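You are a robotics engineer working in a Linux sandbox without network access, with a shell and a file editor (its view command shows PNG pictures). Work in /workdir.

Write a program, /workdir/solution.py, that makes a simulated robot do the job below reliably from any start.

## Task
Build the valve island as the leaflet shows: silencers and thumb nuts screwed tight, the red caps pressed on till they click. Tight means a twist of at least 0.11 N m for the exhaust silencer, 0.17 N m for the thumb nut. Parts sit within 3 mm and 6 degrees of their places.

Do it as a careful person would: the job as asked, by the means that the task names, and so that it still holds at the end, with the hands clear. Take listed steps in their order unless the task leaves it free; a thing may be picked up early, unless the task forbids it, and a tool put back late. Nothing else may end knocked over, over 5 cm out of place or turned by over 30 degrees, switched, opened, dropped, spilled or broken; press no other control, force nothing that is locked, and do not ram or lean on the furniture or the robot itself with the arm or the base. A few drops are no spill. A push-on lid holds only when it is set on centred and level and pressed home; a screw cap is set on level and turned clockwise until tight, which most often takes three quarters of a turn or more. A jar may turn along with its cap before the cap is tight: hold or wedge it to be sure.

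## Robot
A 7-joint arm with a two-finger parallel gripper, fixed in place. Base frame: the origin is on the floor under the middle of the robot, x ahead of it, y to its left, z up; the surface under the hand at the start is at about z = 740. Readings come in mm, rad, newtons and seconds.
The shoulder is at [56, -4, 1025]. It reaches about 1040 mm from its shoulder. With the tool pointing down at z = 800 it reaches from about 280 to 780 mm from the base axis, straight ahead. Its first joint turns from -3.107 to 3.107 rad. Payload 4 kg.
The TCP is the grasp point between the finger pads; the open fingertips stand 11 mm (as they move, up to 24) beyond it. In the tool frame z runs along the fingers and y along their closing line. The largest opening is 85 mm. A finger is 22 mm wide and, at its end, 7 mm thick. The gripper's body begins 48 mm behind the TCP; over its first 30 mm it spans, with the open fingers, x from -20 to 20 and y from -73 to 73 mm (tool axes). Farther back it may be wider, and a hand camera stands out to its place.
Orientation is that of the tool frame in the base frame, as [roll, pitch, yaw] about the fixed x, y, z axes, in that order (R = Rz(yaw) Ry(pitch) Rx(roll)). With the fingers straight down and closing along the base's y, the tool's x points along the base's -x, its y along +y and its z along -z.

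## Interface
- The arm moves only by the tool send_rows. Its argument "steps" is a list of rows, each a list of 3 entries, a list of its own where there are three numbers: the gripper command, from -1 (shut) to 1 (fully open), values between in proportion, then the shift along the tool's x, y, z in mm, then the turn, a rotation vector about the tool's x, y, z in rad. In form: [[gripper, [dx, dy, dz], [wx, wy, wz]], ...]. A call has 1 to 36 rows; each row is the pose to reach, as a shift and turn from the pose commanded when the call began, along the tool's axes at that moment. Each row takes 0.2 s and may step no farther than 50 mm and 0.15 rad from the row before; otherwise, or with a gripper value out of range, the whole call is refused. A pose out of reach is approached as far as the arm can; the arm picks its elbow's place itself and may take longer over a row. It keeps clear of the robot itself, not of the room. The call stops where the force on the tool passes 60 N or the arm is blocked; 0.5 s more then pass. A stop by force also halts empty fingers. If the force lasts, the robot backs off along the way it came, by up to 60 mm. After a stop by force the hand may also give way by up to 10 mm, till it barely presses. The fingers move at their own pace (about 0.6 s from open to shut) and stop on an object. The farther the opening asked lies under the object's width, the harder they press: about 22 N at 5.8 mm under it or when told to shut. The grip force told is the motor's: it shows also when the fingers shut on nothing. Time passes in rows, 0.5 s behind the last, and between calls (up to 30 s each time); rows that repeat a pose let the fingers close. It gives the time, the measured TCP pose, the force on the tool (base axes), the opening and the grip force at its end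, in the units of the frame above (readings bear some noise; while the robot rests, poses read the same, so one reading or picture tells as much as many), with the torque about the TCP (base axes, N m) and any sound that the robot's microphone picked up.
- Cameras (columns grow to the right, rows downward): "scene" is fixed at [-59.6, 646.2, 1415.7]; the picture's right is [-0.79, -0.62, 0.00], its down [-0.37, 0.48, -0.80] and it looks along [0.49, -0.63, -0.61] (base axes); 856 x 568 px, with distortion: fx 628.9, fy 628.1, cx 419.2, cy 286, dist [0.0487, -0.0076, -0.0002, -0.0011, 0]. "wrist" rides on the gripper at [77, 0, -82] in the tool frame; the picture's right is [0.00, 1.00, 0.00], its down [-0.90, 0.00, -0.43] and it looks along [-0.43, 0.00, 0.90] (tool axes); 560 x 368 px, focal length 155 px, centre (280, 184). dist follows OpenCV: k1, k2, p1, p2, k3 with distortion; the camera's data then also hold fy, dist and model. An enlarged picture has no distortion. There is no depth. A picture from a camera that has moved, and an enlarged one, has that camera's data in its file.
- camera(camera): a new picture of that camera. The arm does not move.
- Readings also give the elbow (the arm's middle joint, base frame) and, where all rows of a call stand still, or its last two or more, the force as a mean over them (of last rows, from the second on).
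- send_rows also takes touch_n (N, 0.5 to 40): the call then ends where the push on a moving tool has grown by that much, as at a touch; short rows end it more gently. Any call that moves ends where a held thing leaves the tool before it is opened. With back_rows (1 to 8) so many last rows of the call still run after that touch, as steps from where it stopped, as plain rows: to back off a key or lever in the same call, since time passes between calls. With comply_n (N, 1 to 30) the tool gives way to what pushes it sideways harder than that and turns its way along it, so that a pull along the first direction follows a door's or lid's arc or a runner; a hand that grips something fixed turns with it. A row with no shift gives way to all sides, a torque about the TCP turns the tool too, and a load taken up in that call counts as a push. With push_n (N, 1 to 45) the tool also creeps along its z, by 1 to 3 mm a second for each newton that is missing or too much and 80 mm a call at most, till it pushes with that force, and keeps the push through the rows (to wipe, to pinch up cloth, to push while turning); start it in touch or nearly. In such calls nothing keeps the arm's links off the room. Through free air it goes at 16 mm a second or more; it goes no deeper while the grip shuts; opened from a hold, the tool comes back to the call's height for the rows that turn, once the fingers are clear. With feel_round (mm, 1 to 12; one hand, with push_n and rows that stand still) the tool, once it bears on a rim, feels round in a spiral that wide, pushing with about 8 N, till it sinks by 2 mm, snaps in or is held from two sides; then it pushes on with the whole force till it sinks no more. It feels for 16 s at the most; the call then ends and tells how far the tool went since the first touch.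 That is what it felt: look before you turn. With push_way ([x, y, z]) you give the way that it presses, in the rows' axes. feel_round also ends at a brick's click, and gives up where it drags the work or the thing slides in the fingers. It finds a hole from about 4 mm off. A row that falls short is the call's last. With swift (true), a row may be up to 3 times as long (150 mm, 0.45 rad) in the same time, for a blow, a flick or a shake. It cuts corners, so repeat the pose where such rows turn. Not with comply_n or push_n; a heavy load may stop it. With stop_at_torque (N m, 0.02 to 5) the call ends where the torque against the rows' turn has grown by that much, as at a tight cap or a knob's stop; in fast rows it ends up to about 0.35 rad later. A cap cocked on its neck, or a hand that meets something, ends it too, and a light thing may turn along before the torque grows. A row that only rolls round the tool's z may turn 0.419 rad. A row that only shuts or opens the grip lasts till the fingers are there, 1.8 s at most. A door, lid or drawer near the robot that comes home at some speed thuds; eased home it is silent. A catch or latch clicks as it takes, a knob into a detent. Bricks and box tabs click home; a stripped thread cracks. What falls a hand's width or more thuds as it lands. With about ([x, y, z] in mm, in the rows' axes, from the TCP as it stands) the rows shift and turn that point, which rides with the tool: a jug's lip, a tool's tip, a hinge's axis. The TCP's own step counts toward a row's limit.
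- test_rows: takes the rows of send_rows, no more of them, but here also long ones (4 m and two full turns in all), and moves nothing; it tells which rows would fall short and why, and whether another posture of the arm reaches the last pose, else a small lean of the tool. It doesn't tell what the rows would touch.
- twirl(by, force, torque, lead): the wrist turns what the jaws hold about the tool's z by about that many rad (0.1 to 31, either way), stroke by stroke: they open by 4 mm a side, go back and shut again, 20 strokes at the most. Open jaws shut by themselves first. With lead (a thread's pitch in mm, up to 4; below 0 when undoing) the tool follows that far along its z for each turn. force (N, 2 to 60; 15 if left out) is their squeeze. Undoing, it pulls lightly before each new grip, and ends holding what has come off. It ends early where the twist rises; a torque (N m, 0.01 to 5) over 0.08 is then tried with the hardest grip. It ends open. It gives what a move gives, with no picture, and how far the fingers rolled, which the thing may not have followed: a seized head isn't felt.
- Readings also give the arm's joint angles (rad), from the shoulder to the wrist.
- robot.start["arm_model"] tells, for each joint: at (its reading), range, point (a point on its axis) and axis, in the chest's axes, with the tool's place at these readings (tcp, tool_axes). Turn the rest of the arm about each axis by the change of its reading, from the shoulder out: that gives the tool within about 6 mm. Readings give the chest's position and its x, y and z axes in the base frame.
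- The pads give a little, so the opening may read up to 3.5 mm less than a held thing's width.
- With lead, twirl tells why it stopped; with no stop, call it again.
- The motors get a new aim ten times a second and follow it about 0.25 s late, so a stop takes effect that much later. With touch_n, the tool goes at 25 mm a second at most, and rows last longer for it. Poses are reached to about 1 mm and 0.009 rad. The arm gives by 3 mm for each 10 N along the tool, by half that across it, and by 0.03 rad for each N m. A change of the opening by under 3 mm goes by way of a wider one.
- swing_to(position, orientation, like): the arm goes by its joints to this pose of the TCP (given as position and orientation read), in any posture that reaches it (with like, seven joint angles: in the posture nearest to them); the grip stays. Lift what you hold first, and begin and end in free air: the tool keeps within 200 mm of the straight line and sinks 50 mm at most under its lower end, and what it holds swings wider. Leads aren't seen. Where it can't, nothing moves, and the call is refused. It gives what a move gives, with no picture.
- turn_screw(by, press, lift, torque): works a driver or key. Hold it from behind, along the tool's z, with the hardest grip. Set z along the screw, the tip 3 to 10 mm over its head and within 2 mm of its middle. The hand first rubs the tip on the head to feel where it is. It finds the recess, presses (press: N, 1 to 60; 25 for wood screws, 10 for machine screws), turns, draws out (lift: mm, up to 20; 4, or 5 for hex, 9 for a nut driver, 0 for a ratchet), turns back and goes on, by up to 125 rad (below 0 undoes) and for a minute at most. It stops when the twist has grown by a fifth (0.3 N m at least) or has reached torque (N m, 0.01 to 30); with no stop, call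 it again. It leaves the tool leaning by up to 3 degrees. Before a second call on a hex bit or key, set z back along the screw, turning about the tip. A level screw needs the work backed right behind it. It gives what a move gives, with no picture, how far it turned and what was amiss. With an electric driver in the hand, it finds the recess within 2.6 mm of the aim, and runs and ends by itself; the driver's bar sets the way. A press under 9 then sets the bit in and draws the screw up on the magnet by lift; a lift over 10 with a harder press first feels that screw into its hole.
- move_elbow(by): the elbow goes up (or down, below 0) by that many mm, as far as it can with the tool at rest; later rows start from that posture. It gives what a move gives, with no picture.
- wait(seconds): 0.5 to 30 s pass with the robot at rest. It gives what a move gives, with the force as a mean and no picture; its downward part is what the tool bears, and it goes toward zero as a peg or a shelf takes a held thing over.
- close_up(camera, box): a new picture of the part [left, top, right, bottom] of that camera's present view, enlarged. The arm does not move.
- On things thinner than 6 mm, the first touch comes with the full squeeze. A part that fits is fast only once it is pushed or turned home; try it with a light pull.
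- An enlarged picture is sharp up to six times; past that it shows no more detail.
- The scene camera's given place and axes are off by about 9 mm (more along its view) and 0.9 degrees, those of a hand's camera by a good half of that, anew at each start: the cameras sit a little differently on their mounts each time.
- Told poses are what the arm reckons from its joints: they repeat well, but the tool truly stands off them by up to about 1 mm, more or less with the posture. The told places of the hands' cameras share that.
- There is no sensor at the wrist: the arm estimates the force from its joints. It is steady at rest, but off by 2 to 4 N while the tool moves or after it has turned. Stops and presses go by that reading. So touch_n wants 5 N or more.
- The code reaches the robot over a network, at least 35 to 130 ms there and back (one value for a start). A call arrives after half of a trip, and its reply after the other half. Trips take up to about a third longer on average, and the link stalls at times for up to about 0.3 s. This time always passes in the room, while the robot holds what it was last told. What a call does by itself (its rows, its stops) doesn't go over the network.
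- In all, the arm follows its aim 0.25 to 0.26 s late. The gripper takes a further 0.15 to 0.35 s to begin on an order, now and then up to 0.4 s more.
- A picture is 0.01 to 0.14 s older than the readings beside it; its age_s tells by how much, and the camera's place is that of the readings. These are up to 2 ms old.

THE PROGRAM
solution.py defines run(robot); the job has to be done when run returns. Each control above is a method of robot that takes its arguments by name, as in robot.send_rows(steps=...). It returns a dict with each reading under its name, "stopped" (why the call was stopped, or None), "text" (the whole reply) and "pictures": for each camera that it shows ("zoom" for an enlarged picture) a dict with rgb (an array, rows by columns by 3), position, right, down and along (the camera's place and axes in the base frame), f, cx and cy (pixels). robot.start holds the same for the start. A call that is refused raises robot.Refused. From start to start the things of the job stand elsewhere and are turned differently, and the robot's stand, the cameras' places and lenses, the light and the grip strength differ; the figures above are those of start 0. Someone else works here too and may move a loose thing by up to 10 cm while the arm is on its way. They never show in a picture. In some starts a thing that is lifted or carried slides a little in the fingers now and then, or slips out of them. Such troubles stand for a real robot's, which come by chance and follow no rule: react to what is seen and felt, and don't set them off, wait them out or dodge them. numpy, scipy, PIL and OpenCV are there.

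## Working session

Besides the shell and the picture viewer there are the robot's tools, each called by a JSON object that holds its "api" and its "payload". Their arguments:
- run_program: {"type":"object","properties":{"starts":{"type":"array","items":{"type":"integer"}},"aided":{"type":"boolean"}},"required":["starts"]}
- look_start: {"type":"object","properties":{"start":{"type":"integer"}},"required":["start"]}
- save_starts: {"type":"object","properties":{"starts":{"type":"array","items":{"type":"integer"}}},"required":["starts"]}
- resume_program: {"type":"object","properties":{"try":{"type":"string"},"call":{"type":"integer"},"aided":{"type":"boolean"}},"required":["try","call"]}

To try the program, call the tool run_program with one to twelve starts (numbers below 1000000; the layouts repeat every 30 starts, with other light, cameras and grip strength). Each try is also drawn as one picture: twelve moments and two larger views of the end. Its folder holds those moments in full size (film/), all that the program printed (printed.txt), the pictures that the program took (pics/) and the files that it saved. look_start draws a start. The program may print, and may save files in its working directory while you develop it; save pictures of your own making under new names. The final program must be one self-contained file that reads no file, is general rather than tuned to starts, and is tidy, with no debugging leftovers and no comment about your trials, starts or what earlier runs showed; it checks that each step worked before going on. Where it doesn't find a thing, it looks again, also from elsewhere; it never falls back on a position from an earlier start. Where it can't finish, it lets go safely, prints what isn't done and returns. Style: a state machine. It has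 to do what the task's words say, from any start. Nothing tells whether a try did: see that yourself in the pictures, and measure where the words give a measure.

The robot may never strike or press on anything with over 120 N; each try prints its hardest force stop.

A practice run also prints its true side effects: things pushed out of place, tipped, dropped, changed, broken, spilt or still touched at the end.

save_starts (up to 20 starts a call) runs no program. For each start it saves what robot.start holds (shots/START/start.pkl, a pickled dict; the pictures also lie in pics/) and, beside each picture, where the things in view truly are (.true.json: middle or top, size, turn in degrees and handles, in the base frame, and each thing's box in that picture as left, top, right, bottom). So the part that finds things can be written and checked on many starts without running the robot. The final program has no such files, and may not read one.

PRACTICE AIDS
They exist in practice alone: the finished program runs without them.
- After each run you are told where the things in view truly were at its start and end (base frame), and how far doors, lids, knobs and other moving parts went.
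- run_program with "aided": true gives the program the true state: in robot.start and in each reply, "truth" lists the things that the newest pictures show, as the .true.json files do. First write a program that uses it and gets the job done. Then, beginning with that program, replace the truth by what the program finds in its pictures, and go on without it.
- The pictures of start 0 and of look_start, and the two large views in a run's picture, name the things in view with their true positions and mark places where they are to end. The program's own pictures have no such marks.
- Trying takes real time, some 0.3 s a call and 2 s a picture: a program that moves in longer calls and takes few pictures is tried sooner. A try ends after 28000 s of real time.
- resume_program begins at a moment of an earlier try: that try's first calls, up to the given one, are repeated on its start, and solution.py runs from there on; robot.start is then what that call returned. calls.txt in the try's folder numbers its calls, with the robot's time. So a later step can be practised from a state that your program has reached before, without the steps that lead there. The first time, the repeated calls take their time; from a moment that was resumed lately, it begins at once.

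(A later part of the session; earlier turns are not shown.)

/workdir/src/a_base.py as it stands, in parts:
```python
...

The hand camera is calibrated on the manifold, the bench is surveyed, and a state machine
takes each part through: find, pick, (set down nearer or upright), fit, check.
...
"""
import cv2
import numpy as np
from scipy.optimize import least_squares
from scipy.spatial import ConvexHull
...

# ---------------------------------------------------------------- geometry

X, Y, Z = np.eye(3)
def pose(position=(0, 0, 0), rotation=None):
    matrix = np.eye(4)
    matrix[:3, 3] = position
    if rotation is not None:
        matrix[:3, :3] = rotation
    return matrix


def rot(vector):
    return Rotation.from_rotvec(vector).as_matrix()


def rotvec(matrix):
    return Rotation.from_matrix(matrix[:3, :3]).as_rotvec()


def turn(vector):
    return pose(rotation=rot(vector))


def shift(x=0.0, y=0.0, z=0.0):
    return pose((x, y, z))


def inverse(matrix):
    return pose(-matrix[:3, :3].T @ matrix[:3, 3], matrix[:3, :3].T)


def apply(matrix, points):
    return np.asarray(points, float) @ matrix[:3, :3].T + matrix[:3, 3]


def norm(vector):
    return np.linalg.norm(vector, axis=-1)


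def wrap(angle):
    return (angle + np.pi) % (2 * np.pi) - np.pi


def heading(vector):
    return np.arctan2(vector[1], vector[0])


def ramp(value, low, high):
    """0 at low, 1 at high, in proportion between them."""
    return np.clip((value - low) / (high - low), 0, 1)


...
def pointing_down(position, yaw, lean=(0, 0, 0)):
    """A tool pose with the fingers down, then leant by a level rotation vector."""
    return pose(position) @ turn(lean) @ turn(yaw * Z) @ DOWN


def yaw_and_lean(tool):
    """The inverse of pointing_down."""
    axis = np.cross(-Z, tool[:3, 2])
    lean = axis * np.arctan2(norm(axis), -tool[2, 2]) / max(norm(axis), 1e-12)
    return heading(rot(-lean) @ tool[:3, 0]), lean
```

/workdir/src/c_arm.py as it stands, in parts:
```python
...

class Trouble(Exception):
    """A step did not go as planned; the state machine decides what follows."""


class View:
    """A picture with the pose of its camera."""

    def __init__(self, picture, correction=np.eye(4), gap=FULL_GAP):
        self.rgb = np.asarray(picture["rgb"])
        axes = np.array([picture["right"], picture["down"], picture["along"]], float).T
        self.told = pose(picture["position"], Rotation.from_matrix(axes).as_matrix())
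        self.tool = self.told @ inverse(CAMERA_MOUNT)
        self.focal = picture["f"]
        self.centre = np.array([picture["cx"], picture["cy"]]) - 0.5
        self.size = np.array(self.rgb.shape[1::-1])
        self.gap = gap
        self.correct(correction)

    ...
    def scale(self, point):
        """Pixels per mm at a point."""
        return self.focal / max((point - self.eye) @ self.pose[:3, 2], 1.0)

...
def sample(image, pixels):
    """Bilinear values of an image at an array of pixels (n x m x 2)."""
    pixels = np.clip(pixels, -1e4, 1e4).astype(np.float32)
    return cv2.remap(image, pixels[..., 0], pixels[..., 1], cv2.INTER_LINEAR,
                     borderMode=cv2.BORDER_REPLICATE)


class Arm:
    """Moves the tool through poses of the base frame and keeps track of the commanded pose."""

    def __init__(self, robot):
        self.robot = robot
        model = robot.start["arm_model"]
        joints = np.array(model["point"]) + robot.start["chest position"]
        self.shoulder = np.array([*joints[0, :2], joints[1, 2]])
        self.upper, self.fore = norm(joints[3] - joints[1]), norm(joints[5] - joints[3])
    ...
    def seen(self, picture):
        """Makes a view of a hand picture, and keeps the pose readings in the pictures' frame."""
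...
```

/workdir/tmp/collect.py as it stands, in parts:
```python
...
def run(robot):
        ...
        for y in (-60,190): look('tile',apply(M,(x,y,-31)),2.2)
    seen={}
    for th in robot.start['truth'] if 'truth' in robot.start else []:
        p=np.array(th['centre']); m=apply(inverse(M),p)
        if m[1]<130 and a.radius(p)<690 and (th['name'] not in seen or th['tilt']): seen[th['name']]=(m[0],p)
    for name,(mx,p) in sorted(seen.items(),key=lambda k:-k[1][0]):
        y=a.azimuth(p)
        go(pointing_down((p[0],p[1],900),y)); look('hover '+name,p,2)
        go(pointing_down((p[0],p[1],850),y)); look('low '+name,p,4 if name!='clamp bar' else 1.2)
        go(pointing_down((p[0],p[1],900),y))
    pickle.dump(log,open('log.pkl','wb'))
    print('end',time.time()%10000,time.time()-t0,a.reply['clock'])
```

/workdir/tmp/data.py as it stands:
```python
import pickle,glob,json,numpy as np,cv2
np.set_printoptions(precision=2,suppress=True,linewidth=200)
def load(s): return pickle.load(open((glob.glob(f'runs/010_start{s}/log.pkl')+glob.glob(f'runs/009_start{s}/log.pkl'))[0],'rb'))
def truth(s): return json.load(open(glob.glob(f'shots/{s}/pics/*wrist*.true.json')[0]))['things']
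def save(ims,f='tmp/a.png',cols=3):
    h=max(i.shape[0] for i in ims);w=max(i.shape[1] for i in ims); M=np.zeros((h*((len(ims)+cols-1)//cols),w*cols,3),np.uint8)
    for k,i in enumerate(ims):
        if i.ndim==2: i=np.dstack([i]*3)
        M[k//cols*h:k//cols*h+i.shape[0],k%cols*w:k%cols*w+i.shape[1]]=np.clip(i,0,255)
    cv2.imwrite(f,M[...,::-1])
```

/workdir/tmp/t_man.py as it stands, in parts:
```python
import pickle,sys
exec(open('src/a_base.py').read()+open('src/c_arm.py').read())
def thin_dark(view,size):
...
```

View /workdir/tmp/a.png

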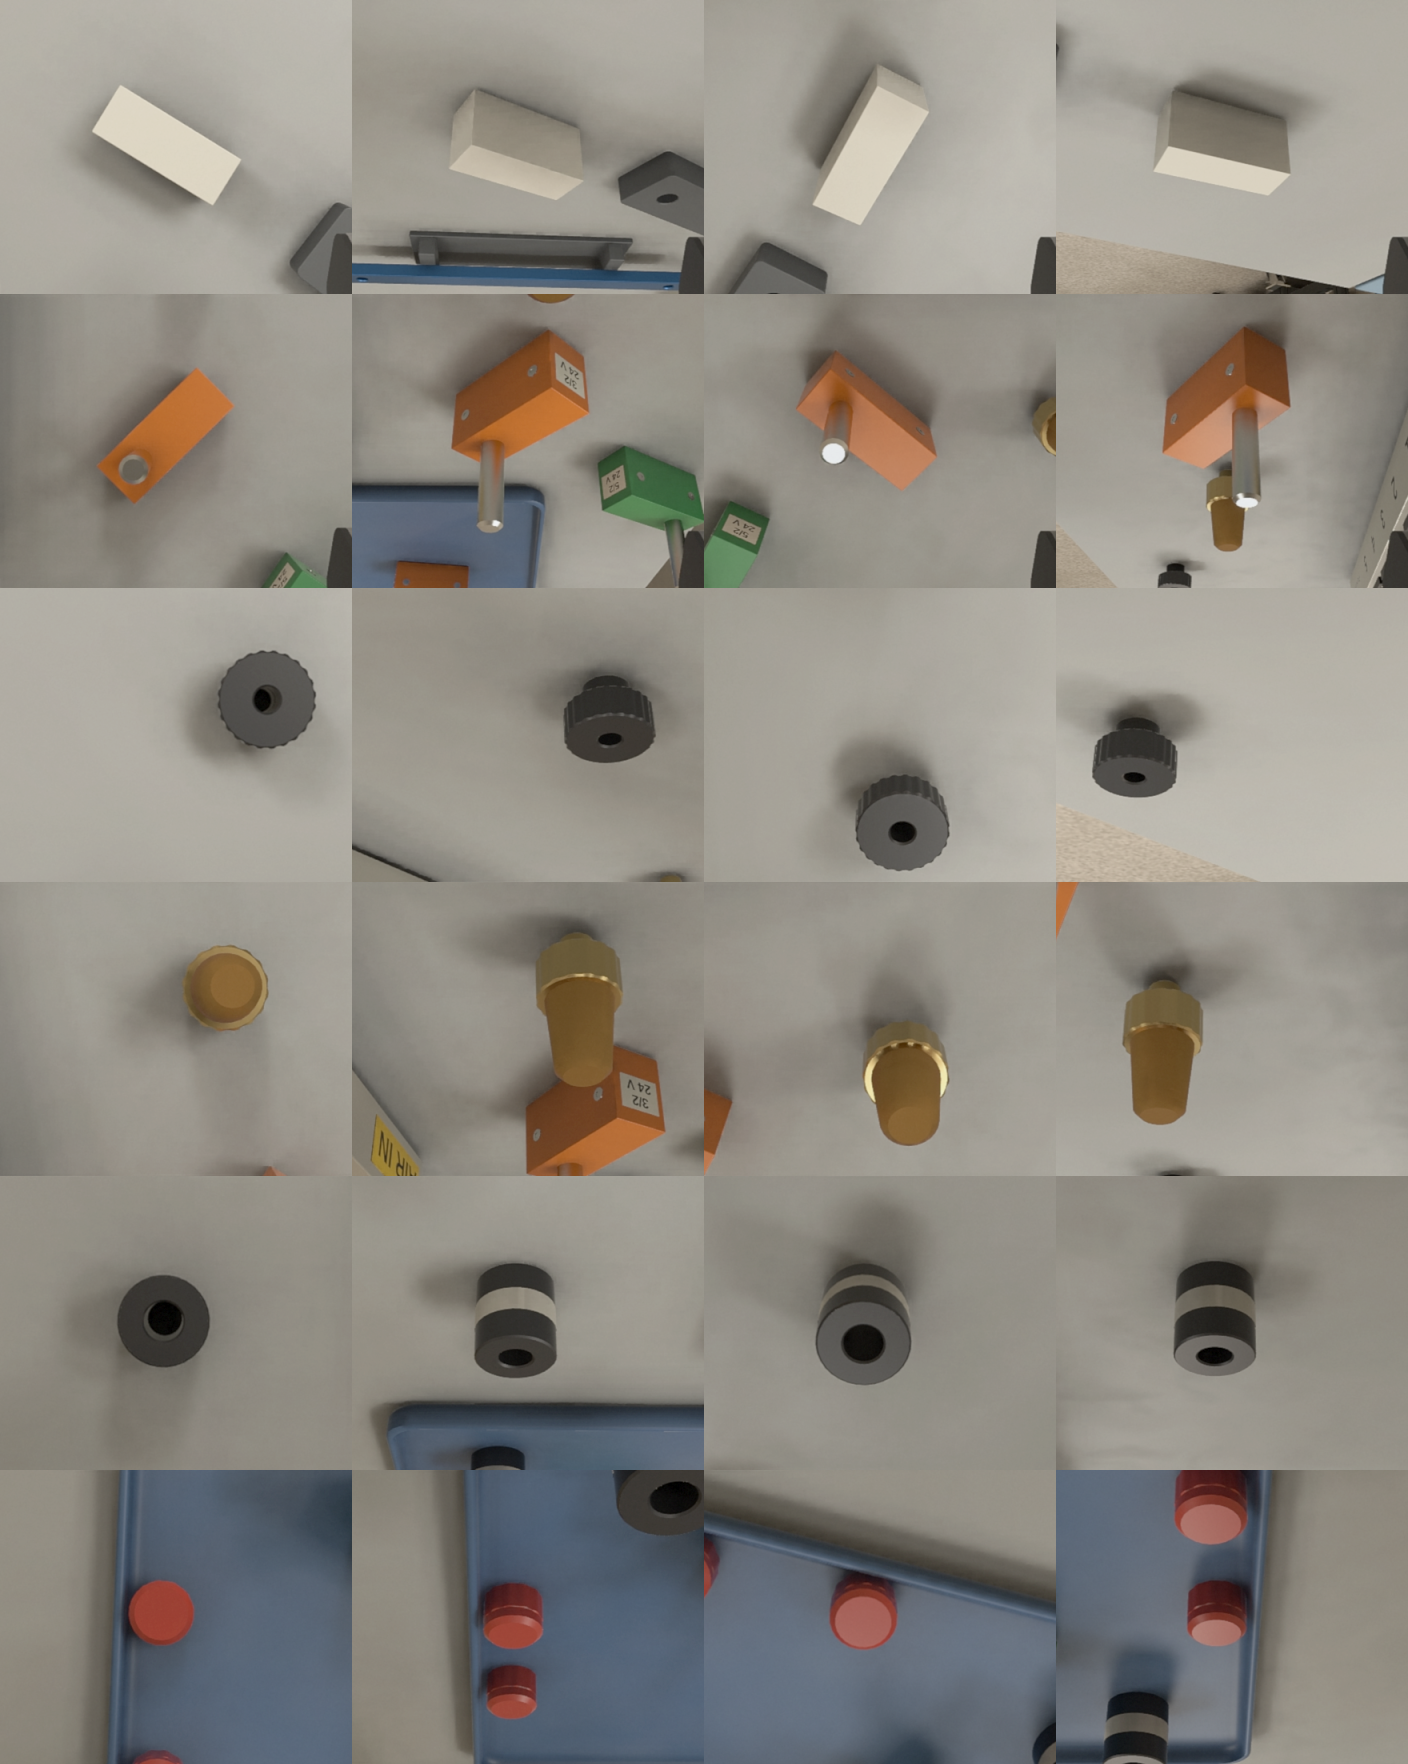

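```bash
cd /workdir; python - <<'E'
s=open('src/a_base.py').read()
s=s.replace("import cv2\nimport numpy as np\n","from functools import cached_property, lru_cache\nfrom itertools import product\n\nimport cv2\nimport numpy as np\nfrom numpy.lib.stride_tricks import sliding_window_view\n")
s=s.replace('''def wrap(angle):''','''def unit(vector):
    return vector / np.maximum(norm(vector)[..., None], 1e-12)


def wrap(angle):''')
s=s.replace('''def yaw_and_lean(tool):
    """The inverse of pointing_down."""
    axis = np.cross(-Z, tool[:3, 2])
    lean = axis * np.arctan2(norm(axis), -tool[2, 2]) / max(norm(axis), 1e-12)
''','''def bend(first, second):
    """The shortest rotation vector that takes one unit vector to another."""
    axis = np.cross(first, second)
    if norm(axis) < 1e-6:
        return np.pi * (first @ second < 0) * unit(np.cross(first, (0.0, 1.0, 0.0)))
    return unit(axis) * np.arctan2(norm(axis), first @ second)


def yaw_and_lean(tool):
    """The inverse of pointing_down."""
    lean = bend(-Z, tool[:3, 2])
''')
open('src/a_base.py','w').write(s)
E
cat > src/b_shapes.py <<'E'
# ---------------------------------------------------------------- shapes


class Solid:
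    """A convex piece of a shape. A plain piece does not have the shape's colour."""

    def __init__(self, corners, plain=False):
        self.corners, self.plain = np.array(corners, float), plain
        self.hull = ConvexHull(self.corners)
        self.planes = np.unique(self.hull.equations.round(5), axis=0)

    def edges(self):
        """Each edge with the normals of the faces on its two sides."""
        for face, neighbours in enumerate(self.hull.neighbors):
            for k, other in enumerate(neighbours):
                sides = self.hull.equations[[face, other], :3]
                if other > face and sides[0] @ sides[1] < 0.9999:
                    yield *self.corners[np.delete(self.hull.simplices[face], k)], sides


def box(xs, ys, zs, plain=False):
    return Solid(list(product(xs, ys, zs)), plain)


def lathe(*profile, at=(0, 0), plain=False, sides=24):
    """A round piece from its (radius, height) profile."""
    angles = np.arange(sides) * 2 * np.pi / sides
    circle = np.c_[np.cos(angles), np.sin(angles)] * np.pi / sides / np.sin(np.pi / sides)
    return Solid([(*(at + r * c), z) for r, z in profile for c in circle], plain)


def spot(radius, z, at=(0, 0), plain=True):
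    """A round mark or the mouth of a hole on a level face."""
    return lathe((radius, z - 0.08), (radius, z + 0.08), at=at, plain=plain, sides=16)


class Shape:
    """A rigid body made of convex solids, with points along their edges."""

    def __init__(self, *solids, spacing=2.0):
        self.solids = solids
        self.planes = np.vstack([solid.planes for solid in solids])
        self.firsts = np.cumsum([0] + [len(solid.planes) for solid in solids[:-1]])
        self.plain = np.array([solid.plain for solid in solids])
        self.corners = np.vstack([solid.corners for solid in solids])
        self.middle = (self.corners.min(0) + self.corners.max(0)) / 2
        self.radius = norm(self.corners - self.middle).max()
        points, steps, sides = [], [], []
        for start, end, normals in (edge for solid in solids for edge in solid.edges()):
            count = int(np.ceil(norm(end - start) / spacing))
            points += [start + (end - start) * (k + 0.5) / count for k in range(count)]
            steps += [(end - start) / count] * count
            sides += [normals] * count
        self.points, self.steps, self.sides = map(np.array, (points, steps, sides))
        self.sharp = np.sum(self.sides[:, 0] * self.sides[:, 1], axis=1) < 0.85

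    def distance(self, points):
        """How far points lie outside the shape at least; below 0 inside."""
        heights = points @ self.planes[:, :3].T + self.planes[:, 3]
        return np.maximum.reduceat(heights, self.firsts, axis=1).min(axis=1)

    def cast(self, eye, points, grow=-0.02):
        """The first solid on each ray from the eye, and its range (1 at the point itself)."""
        rate = (points - eye) @ self.planes[:, :3].T + 1e-9
        reach = (grow - self.planes[:, :3] @ eye - self.planes[:, 3]) / rate
        enter = np.maximum.reduceat(np.where(rate < 0, reach, 0), self.firsts, axis=1)
        leave = np.minimum.reduceat(np.where(rate > 0, reach, np.inf), self.firsts, axis=1)
        enter[enter >= leave] = np.inf
        return enter.argmin(axis=1), enter.min(axis=1)

    def outline(self, eye):
        """The edge points in sight of an eye, and which of them lie on a silhouette."""
        facing = np.einsum("nsk,nk->ns", self.sides, eye - self.points) > 0
        rim = facing[:, 0] != facing[:, 1]
        index = np.flatnonzero(rim | (facing[:, 0] & self.sharp))
        index = index[self.cast(eye, self.points[index])[1] >= 1]
        return index, rim[index]

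    def rests(self):
        """The poses in which the shape lies still on a level surface."""
        volumes = [solid.hull.volume for solid in self.solids]
        weight = np.average([s.corners.mean(0) for s in self.solids], axis=0, weights=volumes)
        hull = Shape(Solid(self.corners), spacing=1e3)
        for *normal, offset in hull.planes:
            normal = unit(np.array(normal))
            foot = weight - normal * (normal @ weight + offset - 0.01)
            if hull.distance(foot[None])[0] < 0.011:
                rest = turn(bend(normal, -Z))
                yield shift(*-apply(rest, self.middle)[:2], -offset) @ rest


class Kind:
    """A sort of thing: its shape (standing on its foot), its colour and how it can lie."""

    def __init__(self, name, colour, shape, round_=False, twins=(), loose=True):
        self.name, self.colour, self.shape = name, colour, shape
        self.round, self.loose = round_, loose
        self.twins = [np.eye(4)] + [pose(shape.middle) @ turn(np.pi * axis) @ pose(-shape.middle)
                                    for axis in twins]
        self.rests = [np.eye(4)]
        for rest in shape.rests() if loose else ():
            if not any(self.lie_alike(rest @ twin, known)
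                       for twin in self.twins for known in self.rests):
                self.rests.append(rest)

    def lie_alike(self, first, second):
        return norm((first[2, :3] - second[2, :3])[2 * self.round:]) < 0.15

    def yaws(self, rest):
        """The turns about the vertical in which a rest looks different."""
        if self.round and abs(rest[2, 2]) > 0.99:
            return [0.0]
        half = any(norm((rest @ twin)[2, :3] - rest[2, :3]) < 0.1 for twin in self.twins[1:])
        count = int(np.clip(self.shape.radius * 0.7, 12, 48))
        return np.arange(0, np.pi if half else 2 * np.pi, np.pi / (count // 2))


class Thing:
    """A kind of thing at a pose, with the mark that it earned when it was seen there."""

    def __init__(self, kind, place, mark=1.0):
        self.kind, self.shape, self.place, self.mark = kind, kind.shape, place, mark

    @property
    def middle(self):
        return apply(self.place, self.shape.middle)

    @property
    def bottom(self):
        return apply(self.place, self.shape.corners)[:, 2].min()


STEM = np.array([0.0, 13.0, 62.0])
POCKETS = [-70.0, -35.0, 0.0, 35.0, 70.0]
PORTS = [(-140.0, 8.0), (140.0, 8.0)]
STUDS = [(-101.0, -14.0), (101.0, -14.0)]
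STUD_TOP = 44.0
MANIFOLD_HEIGHT = 31.0
TRAY_FLOOR = 4.0
BAR_REST = 16.0

BODY = box((-10, 10), (-26, 26), (0, 28))
VALVE = Shape(BODY, lathe((4.4, 28), (4.4, 61), (3.4, 62), at=STEM[:2], plain=True, sides=16))
GREEN = Kind("green valve", "green", VALVE)
ORANGE = Kind("orange valve", "orange", VALVE)
BLOCK = Kind("blanking block", "bright", Shape(BODY), twins=(X, Y, Z))
SILENCER = Kind("silencer", "bronze", round_=True, shape=Shape(
    lathe((4.5, 0), (4.5, 8), sides=16), lathe((11, 8), (11, 19.5)),
    lathe((8.9, 19.5), (7, 40), (5, 42))))
NUT = Kind("thumb nut", "dark", round_=True, shape=Shape(
    lathe((6.7, 0), (6.7, 7)), lathe((12.4, 7), (12.4, 18)), spot(3.5, 18, plain=False),
    spot(3.5, 0, plain=False)))
COIL = Kind("coil", "dark", round_=True, twins=(X,), shape=Shape(
    lathe((11.4, 0), (11.4, 8.3)), lathe((11.4, 8.3), (11.4, 16.2), plain=True),
    lathe((11.4, 16.2), (11.4, 24.5)), spot(5.2, 24.5, plain=False), spot(5.2, 0, plain=False)))
CAP = Kind("red cap", "red", round_=True, shape=Shape(
    lathe((8.5, 0), (8.5, 11.5), (7, 13)), spot(4.8, 0, plain=False)))
BAR = Kind("clamp bar", "blue", twins=(X, Y, Z), shape=Shape(
    box((-112, 112), (-8, 8), (0, 8)),
    *[spot(3.6, z, (x, 0)) for x, _ in STUDS for z in (0, 8)], spacing=4))
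PARTS = [SILENCER, GREEN, ORANGE, BLOCK, BAR, NUT, COIL, CAP]

RINGS = Shape(*[spot(4.4, 0, (x, y)) for x in POCKETS for y in (-14, 0, 14)], spacing=3)
MANIFOLD = Kind("manifold", None, loose=False, shape=Shape(
    box((-157, 157), (-32.5, 32.5), (-MANIFOLD_HEIGHT, 0)),
    box((-83.5, 83.5), (-29.7, 29.7), (0, 6)), box((-175, -157), (-10, 10), (-26, -5)),
    *[lathe((3, 0), (3, STUD_TOP), at=at, sides=8) for at in STUDS], spacing=6))


def fingertip(gap):
    """How far the fingertips stand beyond the TCP at an opening."""
    return np.sqrt(57.15 ** 2 - (gap / 2 - 5.3) ** 2) - 32.85


@lru_cache(maxsize=None)
def hand_shape(gap):
    """The gripper with its camera and wrist, in the tool frame."""
    tip, inner = fingertip(gap), gap / 2
    solids = [box((-20, 20), (-42, 42), (-100, -48)), box((-38, 38), (-38, 38), (-330, -100)),
              box((-54, -31), (-16, 16), (-121, -82)), box((64, 97), (-22, 22), (-114, -84)),
              box((32, 77), (-45, 45), (-168, -135))]
    for side in (-1, 1):
        def piece(half_width, *section):
            return Solid([(x, side * y, z) for x in (-half_width, half_width) for y, z in section])
        solids += [
            piece(11, (inner, tip), (inner + 7.5, tip), (inner, tip - 37.5),
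                  (inner + 7.5, tip - 37.5)),
            piece(7, (inner + 7.5, tip - 6.5), (inner + 12, tip - 6.5), (inner + 14.5, tip - 37),
                  (inner + 7.5, tip - 37)),
            piece(19, (inner, tip - 38), (inner + 29, tip - 35), (inner + 32.5, tip - 48),
                  (min(inner + 58, 75), -50), (30, -85), (8, -58))]
    return Shape(*solids, spacing=7)


E
python - <<'E'
exec(open('/workdir/src/a_base.py').read()+open('/workdir/src/b_shapes.py').read())
np.set_printoptions(precision=2,suppress=True)
for k in PARTS: print(k.name,len(k.shape.points),[(r[2].round(2),len(k.yaws(r))) for r in k.rests])
print(len(hand_shape(30).points))
E
```

```text
silencer 744 [(array([0., 0., 1., 0.]), 1), (array([ 0.97,  0.13, -0.19, 14.45]), 14), (array([ 0., -0., -1., 42.]), 1)]
green valve 536 [(array([0., 0., 1., 0.]), 28), (array([ 1.,  0.,  0., 10.]), 28), (array([ 0.,  1.,  0., 26.]), 28), (array([ 0.  ,  0.69, -0.72, 38.21]), 28), (array([ 0., -1.,  0., 26.]), 28), (array([-1.,  0.,  0., 10.]), 28)]
orange valve 536 [(array([0., 0., 1., 0.]), 28), (array([ 1.,  0.,  0., 10.]), 28), (array([ 0.,  1.,  0., 26.]), 28), (array([ 0.  ,  0.69, -0.72, 38.21]), 28), (array([ 0., -1.,  0., 26.]), 28), (array([-1.,  0.,  0., 10.]), 28)]
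blanking block 200 [(array([0., 0., 1., 0.]), 10), (array([ 1.,  0.,  0., 10.]), 10), (array([ 0.,  1.,  0., 26.]), 10)]
clamp bar 440 [(array([0., 0., 1., 0.]), 24), (array([  1.,   0.,   0., 112.]), 24), (array([0., 1., 0., 8.]), 24)]
thumb nut 480 [(array([0., 0., 1., 0.]), 1), (array([ 0.99,  0.13,  0.  , 12.33]), 12), (array([0.77, 0.1 , 0.63, 5.18]), 12), (array([ 0.  , -0.  , -1.  , 18.08]), 1)]
coil 784 [(array([0., 0., 1., 0.]), 1), (array([ 0.99,  0.13,  0.  , 11.33]), 12)]
red cap 360 [(array([0., 0., 1., 0.]), 1), (array([0.99, 0.13, 0.  , 8.45]), 12), (array([ 0., -0., -1., 13.]), 1)]
900
```

```bash
cd /workdir; python - <<'E'
s=open('src/c_arm.py').read()
i=s.index('class Arm:')
open('src/d_arm.py','w').write('# ---------------------------------------------------------------- the arm\n\n\n'+s[i:])
import os; os.remove('src/c_arm.py')
s=open('src/a_base.py').read()
s=s.replace("from functools import","from copy import copy\nfrom functools import")
s=s.replace('''# ---------------------------------------------------------------- geometry
''','''
class Trouble(Exception):
    """A step did not go as planned; the state machine decides what follows."""


# ---------------------------------------------------------------- geometry
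''')
open('src/a_base.py','w').write(s)
E
cat > src/c_view.py <<'E'
# ---------------------------------------------------------------- pictures

CAMERA_MOUNT = pose((76.9, 0, -80.85), rot(-0.4453 * Y) @ rot(np.pi / 2 * Z))
WRIST_PICTURE = np.array([560, 368])
WRIST_FOCAL = 155.1
FULL_GAP = 85.0

# hue, half its range (degrees) and least saturation
HUES = {"red": (357, 15, 0.33), "orange": (20, 8, 0.38), "bronze": (39, 11, 0.33),
        "yellow": (48, 9, 0.45), "green": (135, 32, 0.25), "blue": (212, 14, 0.42)}


def sample(image, pixels):
    """Bilinear values of an image at an array of pixels (n x m x 2)."""
    pixels = np.clip(pixels, -1e4, 1e4).astype(np.float32)
    return cv2.remap(image, pixels[..., 0], pixels[..., 1], cv2.INTER_LINEAR,
                     borderMode=cv2.BORDER_REPLICATE)


def blur(image, sigma):
    return cv2.GaussianBlur(image, (0, 0), sigma)


def grid(xs, ys):
    return np.dstack(np.meshgrid(xs, ys)).astype(float)


def colour_map(rgb, colour, ground):
    """How far each pixel has a colour, from 0 to 1; ground is the bench's brightness."""
    hue, saturation, value = cv2.split(cv2.cvtColor(rgb, cv2.COLOR_RGB2HSV))
    if colour == "dark":
        return ramp(value / ground, 0.72, 0.55) * ramp(saturation, 0.5, 0.35)
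    if colour == "bright":
        return ramp(value / ground, 1.06, 1.18) * ramp(saturation, 0.25, 0.17)
    middle, width, least = HUES[colour]
    return (ramp(abs((hue - middle + 180) % 360 - 180), width + 2, width - 2)
            * ramp(saturation, least - 0.08, least + 0.08))


class View:
    """A picture with the pose of its camera. Screens are things that may hide a part of it."""

    def __init__(self, picture, correction=np.eye(4), tint=np.ones(3), gap=None):
        self.rgb = (np.asarray(picture["rgb"]) / tint).astype(np.float32)
        axes = np.array([picture["right"], picture["down"], picture["along"]], float).T
        self.told = pose(picture["position"], Rotation.from_matrix(axes).as_matrix())
        self.tool = self.told @ inverse(CAMERA_MOUNT)
        self.focal = picture["f"]
        self.centre = np.array([picture["cx"], picture["cy"]]) - 0.5
        self.screens = [] if gap is None else [(hand_shape(round(gap), False), self.tool)]
        self.pose = self.told @ correction

    @property
    def eye(self):
        return self.pose[:3, 3]

    def behind(self, things):
        """The same view with more things that screen it."""
        view = copy(self)
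        view.screens = self.screens + [(thing.shape, thing.place) for thing in things]
        return view

    def project(self, points):
        local = (points - self.eye) @ self.pose[:3, :3]
        return local[..., :2] / np.maximum(local[..., 2:], 1e-3) * self.focal + self.centre

    def rays(self, pixels):
        return (pixels - self.centre) / self.focal @ self.pose[:3, :2].T + self.pose[:3, 2]

    def on_level(self, point, z):
        """Where the ray through a point meets the level plane at height z."""
        return self.eye + (point - self.eye) * (z - self.eye[2]) / (point[2] - self.eye[2])

    def scale(self, point):
        """Pixels per mm at a point."""
        return self.focal / max((point - self.eye) @ self.pose[:3, 2], 1.0)

    def shows(self, points):
        """Which points are inside the picture and not screened."""
        pixels = self.project(points)
        shown = np.all((pixels >= 1) & (pixels <= np.array(self.rgb.shape[1::-1]) - 2), axis=-1)
        for shape, place in self.screens:
            back = inverse(place)
            shown[shown] = shape.cast(apply(back, self.eye), apply(back, points[shown]),
                                      grow=0.8)[1] > 1
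        return shown

    def resample(self, points):
        """The picture at a regular array of points, and which of them it shows."""
        pixels = self.project(points)
        coarse = points[::3, ::3]
        shown = self.shows(coarse.reshape(-1, 3)).reshape(coarse.shape[:2])
        shown = shown.repeat(3, 0).repeat(3, 1)[:points.shape[0], :points.shape[1]]
        steps = norm(np.diff(pixels, axis=1))[shown[:, 1:]]
        smooth = blur(self.rgb, max(0.4 * np.median(steps), 0.3)) if len(steps) else self.rgb
        return sample(smooth, pixels), shown

    def plan(self, cells, z):
        """The picture as it falls on the cells of a level plane."""
        return self.resample(np.dstack([cells, np.full(cells.shape[:2], z)]))

    def facing(self, point, step, half):
        """The view turned to a point, with pixels of step mm there, and which are valid."""
        view, way = copy(self), point - self.eye
        view.pose = pose(self.eye, rot(bend(self.pose[:3, 2], unit(way))) @ self.pose[:3, :3])
        view.focal, view.centre = norm(way) / step, np.full(2, float(half))
        cells = grid(np.arange(2 * half + 1), np.arange(2 * half + 1))
        view.rgb, valid = self.resample(self.eye + norm(way) * view.rays(cells))
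        return view, valid


class Trace:
    """The edges of a shape as a view should show them."""

    def __init__(self, shape, place, view):
        self.shape, self.place, self.view = shape, place, view
        self.eye = apply(inverse(place), view.eye)
        index, self.rim = shape.outline(self.eye)
        self.local, self.steps = shape.points[index], shape.steps[index]
        self.points = apply(place, self.local)
        self.pixels = view.project(self.points)
        along = view.project(self.points + self.steps @ place[:3, :3].T) - self.pixels
        self.normals = unit(along)[:, ::-1] * (1, -1)
        self.weights = norm(along) * np.where(self.rim, 1.0, 0.5)

    def probes(self, depth):
        """Points on both sides of the silhouettes, and whether they have the shape's colour."""
        rim = self.local[self.rim]
        across = depth * unit(np.cross(rim - self.eye, self.steps[self.rim]))
        points = np.vstack([rim + across, rim - across])
        solid, reach = self.shape.cast(self.eye, points)
        coloured = np.isfinite(reach) & ~self.shape.plain[solid]
        return apply(self.place, points), coloured, np.tile(self.weights[self.rim], 2)

    def match(self, reach):
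        """Looks across each edge, up to reach mm, for the edge in the picture."""
        scale = self.view.scale(apply(self.place, self.shape.middle))
        span = max(reach * scale, 1.3)
        step = max(span / 12, 0.35)
        offsets = step * np.arange(-int(span / step) - 3, int(span / step) + 4)
        line = self.pixels[:, None] + offsets[:, None] * self.normals[:, None]
        along = self.normals[:, None, ::-1] * (1, -1) * max(0.4 * scale, 1)
        profile = sum(sample(self.view.rgb, line + k * along) for k in (-1, 0, 1)) / 3
        profile = cv2.GaussianBlur(profile, (5, 1), 1.0)
        slope = norm(profile[:, 3:-1] - profile[:, 1:-3])
        contrast = norm(profile[:, 4:] - profile[:, :-4]) / (norm(profile[:, 2:-2]) + 40)
        peaks = (slope[:, 1:-1] >= slope[:, :-2]) & (slope[:, 1:-1] > slope[:, 2:])
        appeal = (peaks * np.sqrt(contrast[:, 1:-1])
                  * np.exp(-(offsets[3:-3] / span) ** 2))
        rows, best = np.arange(len(line)), appeal.argmax(axis=1) + 1
        left, top, right = (slope[rows, best + k] for k in (-1, 0, 1))
        self.offsets = offsets[best + 2] + step * (right - left) / (
            2 * np.maximum(2 * top - left - right, 1e-6))
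        self.shown = self.view.shows(self.points)
        self.found = (ramp(contrast[rows, best], 0.02, 0.08) * peaks[rows, best - 1]
                      * self.shown)
        self.targets = self.pixels + np.clip(self.offsets, -span, span)[:, None] * self.normals
        self.slack = max(0.25 * span, 0.4)
        return self

    def misses(self, place, view=None):
        """How far the edges of the shape at a pose miss the edges found, in pixels."""
        pixels = (view or self.view).project(apply(place, self.local))
        return np.sum((pixels - self.targets) * self.normals, axis=1)


def nudge(place, frame, change):
    """A pose shifted and turned by six numbers in the axes of a frame."""
    return frame @ pose(change[:3], rot(change[3:])) @ inverse(frame) @ place


def refine(shape, place, views, give, axes=np.eye(3), reaches=(2.5, 1.5, 0.8, 0.6)):
    """Fits a shape to the edges in the views. Give: how far it may shift and turn (axes)."""
    frame, give = pose(apply(place, shape.middle), axes), np.array(give, float)
    free = np.flatnonzero(give)
    change = np.zeros(6)
    for reach in reaches:
        traces = [Trace(shape, nudge(place, frame, change), view).match(reach) for view in views]
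        trust = np.concatenate([t.found * np.minimum(t.weights / 6, 1) for t in traces])
        slack = np.concatenate([np.full(len(t.local), t.slack) for t in traces])

        def misses(change):
            moved = nudge(place, frame, change)
            return np.concatenate([trace.misses(moved) for trace in traces]) / slack

        miss = misses(change)
        slopes = np.array([misses(change + 1e-3 * give * row) - miss
                           for row in np.eye(6)[free]]).T * 1e3
        step = np.zeros(len(free))
        for _ in range(4):
            weighed = slopes.T * trust / (1 + (miss + slopes @ step) ** 2)
            step = -np.linalg.solve(weighed @ slopes + np.eye(len(free)),
                                    weighed @ miss + change[free] / give[free])
        change[free] += step * give[free]
    return nudge(place, frame, change)


def judge(kind, place, view):
    """A mark from 0 to 1 for a thing being at a pose, and the share of it that is in sight."""
    coarse = max(kind.shape.radius / 120, 1)
    trace = Trace(kind.shape, place, view).match(0.9 * coarse)
    weights = trace.weights * trace.shown
    if weights.sum() < 0.15 * trace.weights.sum():
        return 0.0, 0.0
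    scale = view.scale(apply(place, kind.shape.middle))
    near = ramp(abs(trace.offsets) / max(0.7 * coarse * scale, 1), 1.2, 0.6)
    mark = np.average(trace.found * near, weights=weights)
    if kind.colour:
        points, coloured, share = trace.probes(1.8 * coarse)
        share = share * view.shows(points) + 1e-9
        rgb = sample(view.rgb, view.project(points)[None])
        colour = colour_map(rgb, kind.colour, np.median(rgb[0, ~coloured].max(axis=1)) + 1)[0]
        mark = (mark + np.average(colour[coloured], weights=share[coloured])
                - np.average(colour[~coloured], weights=share[~coloured])) / 2
    return mark, weights.sum() / trace.weights.sum()


class Patch:
    """The edges and colours about a point of a view, for trying many poses on them."""

    def __init__(self, view, point, radius, slide):
        self.step = max(radius / 32, 1.0)
        self.slide = int(slide / self.step)
        self.half = int(1.25 * radius / self.step) + self.slide + 4
        self.view, self.valid = view.facing(point, self.step, self.half)
        logs = np.log(blur(self.view.rgb, 0.5) + 15)
        gx, gy = np.gradient(logs, axis=1), np.gradient(logs, axis=0)
        total = np.sqrt(np.sum(gx ** 2 + gy ** 2, axis=2)) + 1e-6
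        ridge = ramp(total, 0.03, 0.13) * (total / cv2.dilate(total, np.ones((3, 3)))) ** 2
        self.edges = [blur(ridge * (norm(gx * np.cos(a) + gy * np.sin(a)) / total) ** 6, 0.8)
                      for a in np.arange(8) * np.pi / 8]

    def search(self, kind, places):
        """Slides each pose over the patch. Gives (mark, pose), the best first."""
        ground = np.median(self.view.rgb.max(axis=2)[self.valid]) + 1
        colour = colour_map(self.view.rgb, kind.colour, ground) if kind.colour else 0 * self.valid
        layers = (np.array([*self.edges, colour]) * self.valid).astype(np.float32)
        size = 2 * self.slide + 1
        windows = sliding_window_view(layers, (size, size), axis=(1, 2))
        results = []
        for place in places:
            trace = Trace(kind.shape, place, self.view)
            points, coloured, share = trace.probes(1.8 * self.step)
            share = np.where(coloured, share / share[coloured].sum(),
                             -share / share[~coloured].sum())
            layer = np.r_[np.round(heading(trace.normals.T) * 8 / np.pi) % 8, np.full(len(share), 8)]
            pixels = np.vstack([trace.pixels, self.view.project(points)]) - self.slide
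            columns, rows = np.clip(np.round(pixels), 0, windows.shape[1] - 1).astype(int).T
            weights = np.r_[1.5 * trace.weights / trace.weights.sum(), 0.7 * share]
            marks = np.tensordot(weights.astype(np.float32),
                                 windows[layer.astype(int), rows, columns], 1)
            best = np.array(np.unravel_index(marks.argmax(), marks.shape))[::-1] - self.slide
            middle = apply(place, kind.shape.middle)
            ray = self.view.rays(self.view.project(middle) + best)
            moved = self.view.on_level(self.view.eye + ray, middle[2])
            results.append((marks.max(), pose(moved - middle) @ place))
        return sorted(results, key=lambda result: -result[0])


E
python - <<'E'
s=open('/workdir/src/b_shapes.py').read()
old=s[s.index('@lru_cache(maxsize=None)'):s.index('    for side in (-1, 1):')]
new='''@lru_cache(maxsize=None)
def hand_shape(gap, whole=True):
    """The gripper in the tool frame; the whole of it has the camera and the wrist too."""
    tip, inner = fingertip(gap), gap / 2
    solids = [box((-20, 20), (-42, 42), (-100, -48))]
    if whole:
        solids += [box((-38, 38), (-38, 38), (-330, -100)), box((-54, -31), (-16, 16), (-121, -82)),
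                   box((64, 97), (-22, 22), (-114, -84)), box((32, 77), (-45, 45), (-168, -135))]
'''
open('/workdir/src/b_shapes.py','w').write(s.replace(old,new))
E
cat > tmp/lib.py <<'E'
import glob
exec(''.join(open(f).read() for f in sorted(glob.glob('src/[a-z]_*.py'))))
exec(open('tmp/data.py').read())
import time
def draw(view,things,up=1,gamma=.75,im=None,col=(0,255,255),shown=True):
    if im is None: im=cv2.resize((255*np.clip(view.rgb/255,0,1)**gamma).astype(np.uint8),None,fx=up,fy=up,interpolation=cv2.INTER_CUBIC)
    for sh,pl in things:
        t=Trace(sh,pl,view); ok=view.shows(t.points) if shown else np.ones(len(t.points),bool)
        d=t.steps@pl[:3,:3].T*.3
        for a,b in zip(view.project((t.points-d)[ok]),view.project((t.points+d)[ok])):
            if abs(a).max()<3000 and abs(b).max()<3000: cv2.line(im,tuple((((a+.5)*up-.5)*16).astype(int).tolist()),tuple((((b+.5)*up-.5)*16).astype(int).tolist()),col,1,cv2.LINE_AA,4)
    return im
E
python - <<'E'
exec(open('tmp/lib.py').read())
X0=pickle.load(open('tmp/ba0.pkl','rb')); C=pose(X0[:3],rot(X0[3:6]))
L=pickle.load(open('runs/006_start0/log.pkl','rb'))
ims=[]
for l in L:
    if len(l)<6: continue
    print(l[3],l[5],l[2]['f'],end='; ')
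    if l[2]['f']>200: continue
    v=View(l[2],C,gap=l[5]); ims.append(draw(v,v.screens,shown=False,gamma=.5))
save(ims[:6])
E
```

```text
front 85.1 2011.1; w 85.1 155.1; wz 85.1 310.1; front 61.9 2011.1; w 61.9 155.1; wz 61.9 310.1; front 45.2 2011.1; w 45.2 155.1; wz 45.2 310.1; front 30.0 2011.1; w 30.0 155.1; wz 30.0 310.1; front 20.1 2011.1; w 20.1 155.1; wz 20.1 310.1; front 0.0 2011.1; w 0.0 155.1; wz 0.0 310.1; side 30.0 1643.6; 
```

View /workdir/tmp/a.png

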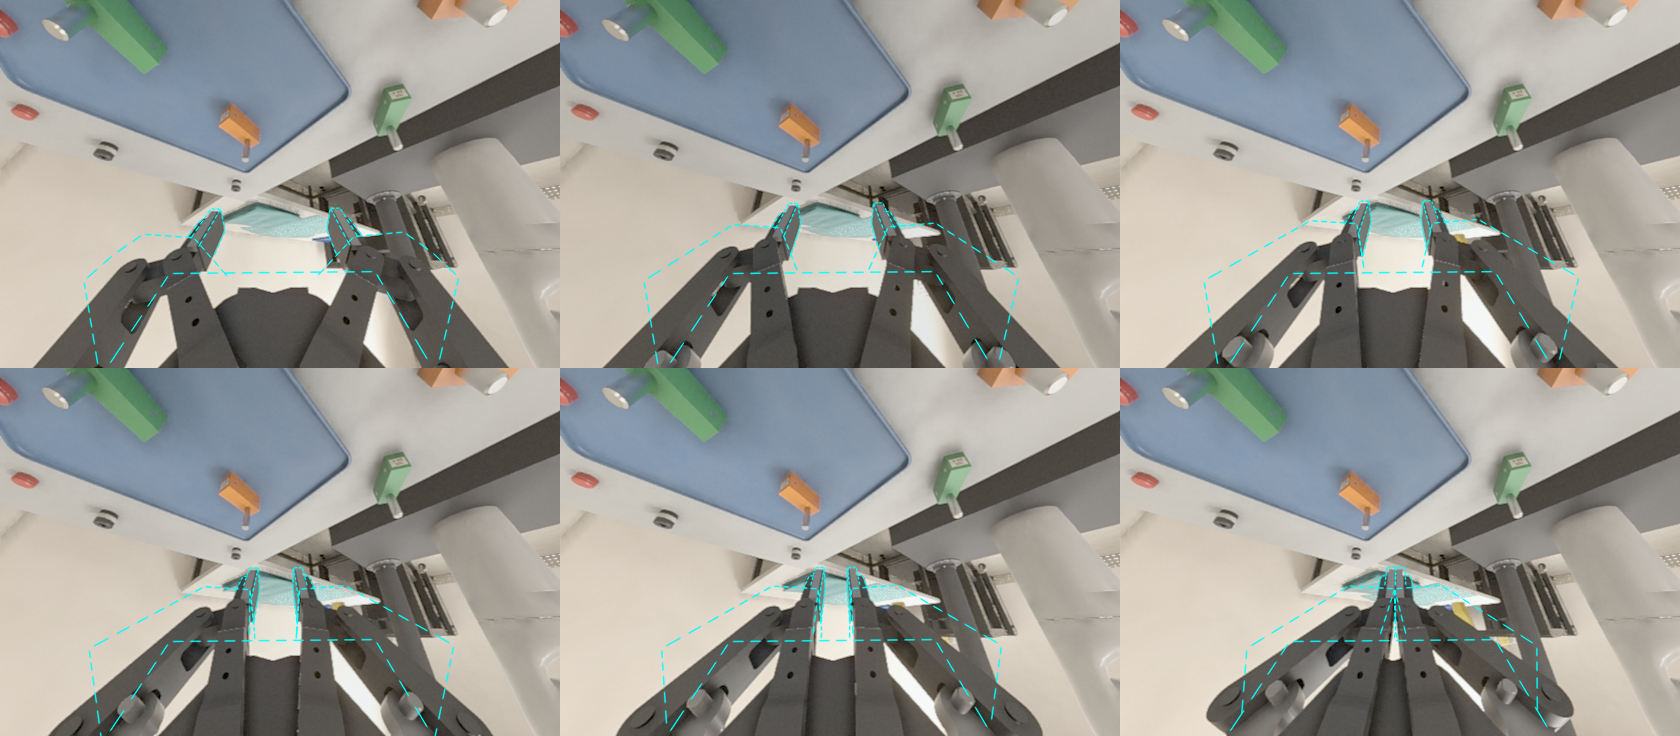

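```bash
cd /workdir; cat > src/e_find.py <<'E'
# ---------------------------------------------------------------- finding things


def pocket_pattern(yaw, step):
    """The manifold's dark pocket frames and rings in plan, and the area that they lie in."""
    cells = grid(*[np.arange(-100, 100.1, 0.5)] * 2) @ rot(yaw * Z)[:2, :2]
    x, y = cells[..., 0], abs(cells[..., 1])
    across = abs((x + 17.5) % 35 - 17.5)
    frames = (across < 14) & (y < 30) & ~((across < 10.5) & (y < 26.5))
    rings = (np.hypot(across, (y + 7) % 14 - 7) < 4.4) & (y < 21)
    every = slice(None, None, int(2 * step))
    pattern = blur(((frames | rings) & (abs(x) < 87.5)).astype(np.float32), 1.4 * step)
    area = ((abs(x) < 92) & (y < 34)).astype(np.float32)[every, every]
    pattern = (pattern[every, every] - pattern[every, every][area > 0].mean()) * area
    return pattern / np.sqrt(np.sum(pattern ** 2)), area


def spot_manifold(view, near, reach, yaws, step):
    """The best (mark, pose) of the pocket pattern about a point, up to a half turn."""
    span = np.arange(-reach - 100, reach + 100, step)
    cells = grid(span, span) + near[:2]
    rgb, shown = view.plan(cells, near[2] + 2)
    grey = np.log(rgb[..., 1] + 10)
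    grey = (blur(grey, 15 / step) - grey) * shown
    found = []
    for yaw in yaws:
        pattern, area = pocket_pattern(yaw, step)
        energy = np.maximum(cv2.matchTemplate(grey ** 2, area, cv2.TM_CCORR), 0)
        marks = cv2.matchTemplate(grey, pattern, cv2.TM_CCORR) / np.sqrt(energy + 12 / step ** 2)
        _, mark, _, (column, row) = cv2.minMaxLoc(marks)
        found.append((mark, shift(*cells[row, column] + 100, near[2]) @ turn(yaw * Z)))
    return max(found, key=lambda result: result[0])


def trace_rings(view, guess):
    """The manifold's rings as found in a close view, or None."""
    yaws = heading(guess[:, 0]) + np.radians(np.arange(-6, 6.1, 1.5))
    for z in guess[2, 3] + np.array([0, -8, 8]):
        mark, place = spot_manifold(view, np.r_[guess[:2, 3], z], 60, yaws, 1.0)
        place = refine(RINGS, place, [view], (3, 3, 8, 0.01, 0.01, 0.02), reaches=(4, 3, 2, 1, 0.6))
        trace = Trace(RINGS, place, view).match(0.6)
        if mark > 0.3 and np.mean(trace.found * (abs(trace.offsets) < 0.8)) > 0.6:
            return trace
    return None


def calibrate(traces):
    """The hand camera's true pose on its mount, and the manifold's pose, from ring views."""
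    def unpack(numbers):
        correction = pose(numbers[:3], rot(numbers[3:6] / 500))
        return correction, shift(*numbers[6:9]) @ first @ turn(numbers[9] / 500 * Z)

    def misses(numbers):
        correction, place = unpack(numbers)
        for trace in traces:
            trace.view.pose = trace.view.told @ correction
        return np.concatenate([t.found * t.misses(place) for t in traces] + [numbers[:6] / 5])

    first = pose(traces[0].place[:3, 3], rot(heading(traces[0].place[:, 0]) * Z))
    result = least_squares(misses, np.zeros(10), loss="soft_l1")
    return *unpack(result.x), np.median(abs(misses(result.x)))


def facing_front(place, views):
    """The manifold's pose or its half turn, whichever has the ports and studs where seen."""
    marks = Kind("ports and studs", None, loose=False, shape=Shape(
        *[spot(6, 0, at) for at in PORTS], *MANIFOLD.shape.solids[-2:]))
    return max((place, place @ turn(np.pi * Z)),
               key=lambda guess: sum(np.prod(judge(marks, guess, view)) for view in views))


E
cat > tmp/t_cal.py <<'E'
exec(open('tmp/lib.py').read())
out={}
for s in range(16):
    L=load(s); t=time.time()
    m,M=spot_manifold(View(L[0][1],gap=85),np.array([400,100,771.]),800,np.radians(np.arange(0,180,4)),2.5); t1=time.time()-t
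    V=[View(p,gap=g) for t_,p,g in L if t_=='cal']
    T=[trace_rings(v,M) for v in V]
    C,M,res=calibrate([t for t in T if t]); M=facing_front(M,V)
    px=V[0].rgb.reshape(-1,3); k=np.ptp(px,axis=1)<.3*px.max(1); tint=np.median(px[k]/px[k].mean(1)[:,None],0)
    print(s,round(m,2),[t and round(float(np.mean(t.found * (abs(t.offsets) < 0.8))),2) for t in T],C[:3,3],rotvec(C)*1000,M[:3,3],'%.2f'%np.degrees(heading(M[:,0])),'%.2f'%res,tint,'%.1f %.1f'%(t1,time.time()-t))
    out[s]=(C,M,tint)
pickle.dump(out,open('tmp/cal.pkl','wb'))
E
python tmp/t_cal.py
```

```text
0 0.55 [1.0, 0.61, 1.0, 1.0, 1.0] [  1.13   3.57 -10.32] [ 5.61 10.59 13.72] [ 465.42 -112.42  771.56] -90.15 0.38 [1.05 1.02 0.93] 1.4 3.0
1 0.82 [1.0, 1.0, 1.0, 1.0, 0.98] [0.09 3.98 2.11] [-1.22 -4.8  19.06] [514.33 354.46 770.89] -45.85 0.15 [1.08 1.01 0.91] 1.4 2.7
2 0.72 [0.98, 1.0, 1.0, 1.0, 0.96] [ 1.48  2.02 -2.43] [ -5.16 -13.33   0.09] [408.31 319.97 770.38] -44.83 0.27 [1.05 1.02 0.93] 1.2 2.4
3 0.51 [0.61, 0.9, 0.64, 1.0, 0.82] [ 89.65 -52.98 -26.6 ] [-400.92 -507.97  609.61] [426.85 287.09 805.68] -91.52 3.83 [1.1 1.  0.9] 1.3 4.0
4 0.69 [1.0, 1.0, 1.0, 1.0, 1.0] [ 2.07 -0.1  -3.  ] [  3.61 -12.66   9.64] [408.94 320.56 770.23] -45.83 0.17 [1.05 1.01 0.93] 1.4 2.7
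5 0.64 [0.98, 1.0, 1.0, 1.0, 0.95] [ 3.69  2.96 -2.25] [ 2.53 -0.28  1.85] [ 465.67 -113.51  770.93] -89.74 0.29 [1.07 1.   0.93] 1.4 2.8
6 0.57 [0.81, 0.6, 0.82, 0.82, 0.76] [-26.86 119.06 105.17] [  503.75 -1235.28  1477.66] [433.98 273.29 771.73] 24.29 2.44 [1.08 1.01 0.92] 1.4 2.9
7 0.74 [1.0, 0.79, 1.0, 1.0, 1.0] [-1.11 -5.95 -6.62] [  8.88   2.37 -27.35] [479.88 318.89 769.58] -43.75 0.53 [1.03 1.01 0.95] 1.3 2.5
8 0.54 [0.97, 0.8, 1.0, 0.61, 0.87] [ -9.53 -16.96 149.82] [267.69  78.61 -72.36] [463.91 341.12 639.21] -39.94 4.88 [1.06 1.01 0.93] 1.4 2.7
9 0.65 [1.0, 1.0, 1.0, 1.0, 0.95] [-2.31  4.01 -0.51] [ -8.28   6.03 -11.48] [515.44 -13.45 770.02] -89.18 0.17 [1.07 1.   0.92] 1.5 2.7
10 0.6 [1.0, 1.0, 1.0, 0.81, 0.81] [ 7.49  1.4  70.63] [152.74 -67.81  83.92] [363.11 365.15 714.73] -49.95 4.40 [1.01 1.01 0.98] 1.4 2.7
11 0.67 [1.0, 0.8, 1.0, 0.8, 0.89] [-28.97 -24.65  79.03] [  60.53  177.55 -149.15] [468.32   1.06 695.24] -77.96 1.89 [1.06 1.02 0.92] 1.4 2.7
12 0.5 [1.0, 1.0, 0.64, 0.6, 0.81] [  24.34 -109.73  -21.3 ] [-275.69   75.45 -636.66] [528.81 353.9  771.91] -9.22 3.53 [1.   0.99 1.  ] 1.4 3.7
13 0.76 [1.0, 1.0, 1.0, 1.0, 1.0] [ 2.21  1.89 -0.01] [ 1.19 -0.92  4.78] [372.64 355.45 770.16] -45.30 0.10 [1.03 1.   0.97] 1.4 2.7
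14 0.62 [1.0, 1.0, 1.0, 1.0, 1.0] [-3.19 -3.03 -2.86] [-1.59  6.44 -0.11] [443.99 284.17 771.22] -44.86 0.10 [1.02 1.01 0.97] 1.3 2.6
15 0.32 [1.0, 1.0, 1.0, 1.0, 0.82] [-0.36  1.42  2.03] [-11.22 -13.15   5.64] [443.62 426.81 769.9 ] -44.89 0.14 [1.05 1.   0.95] 1.3 2.4
```

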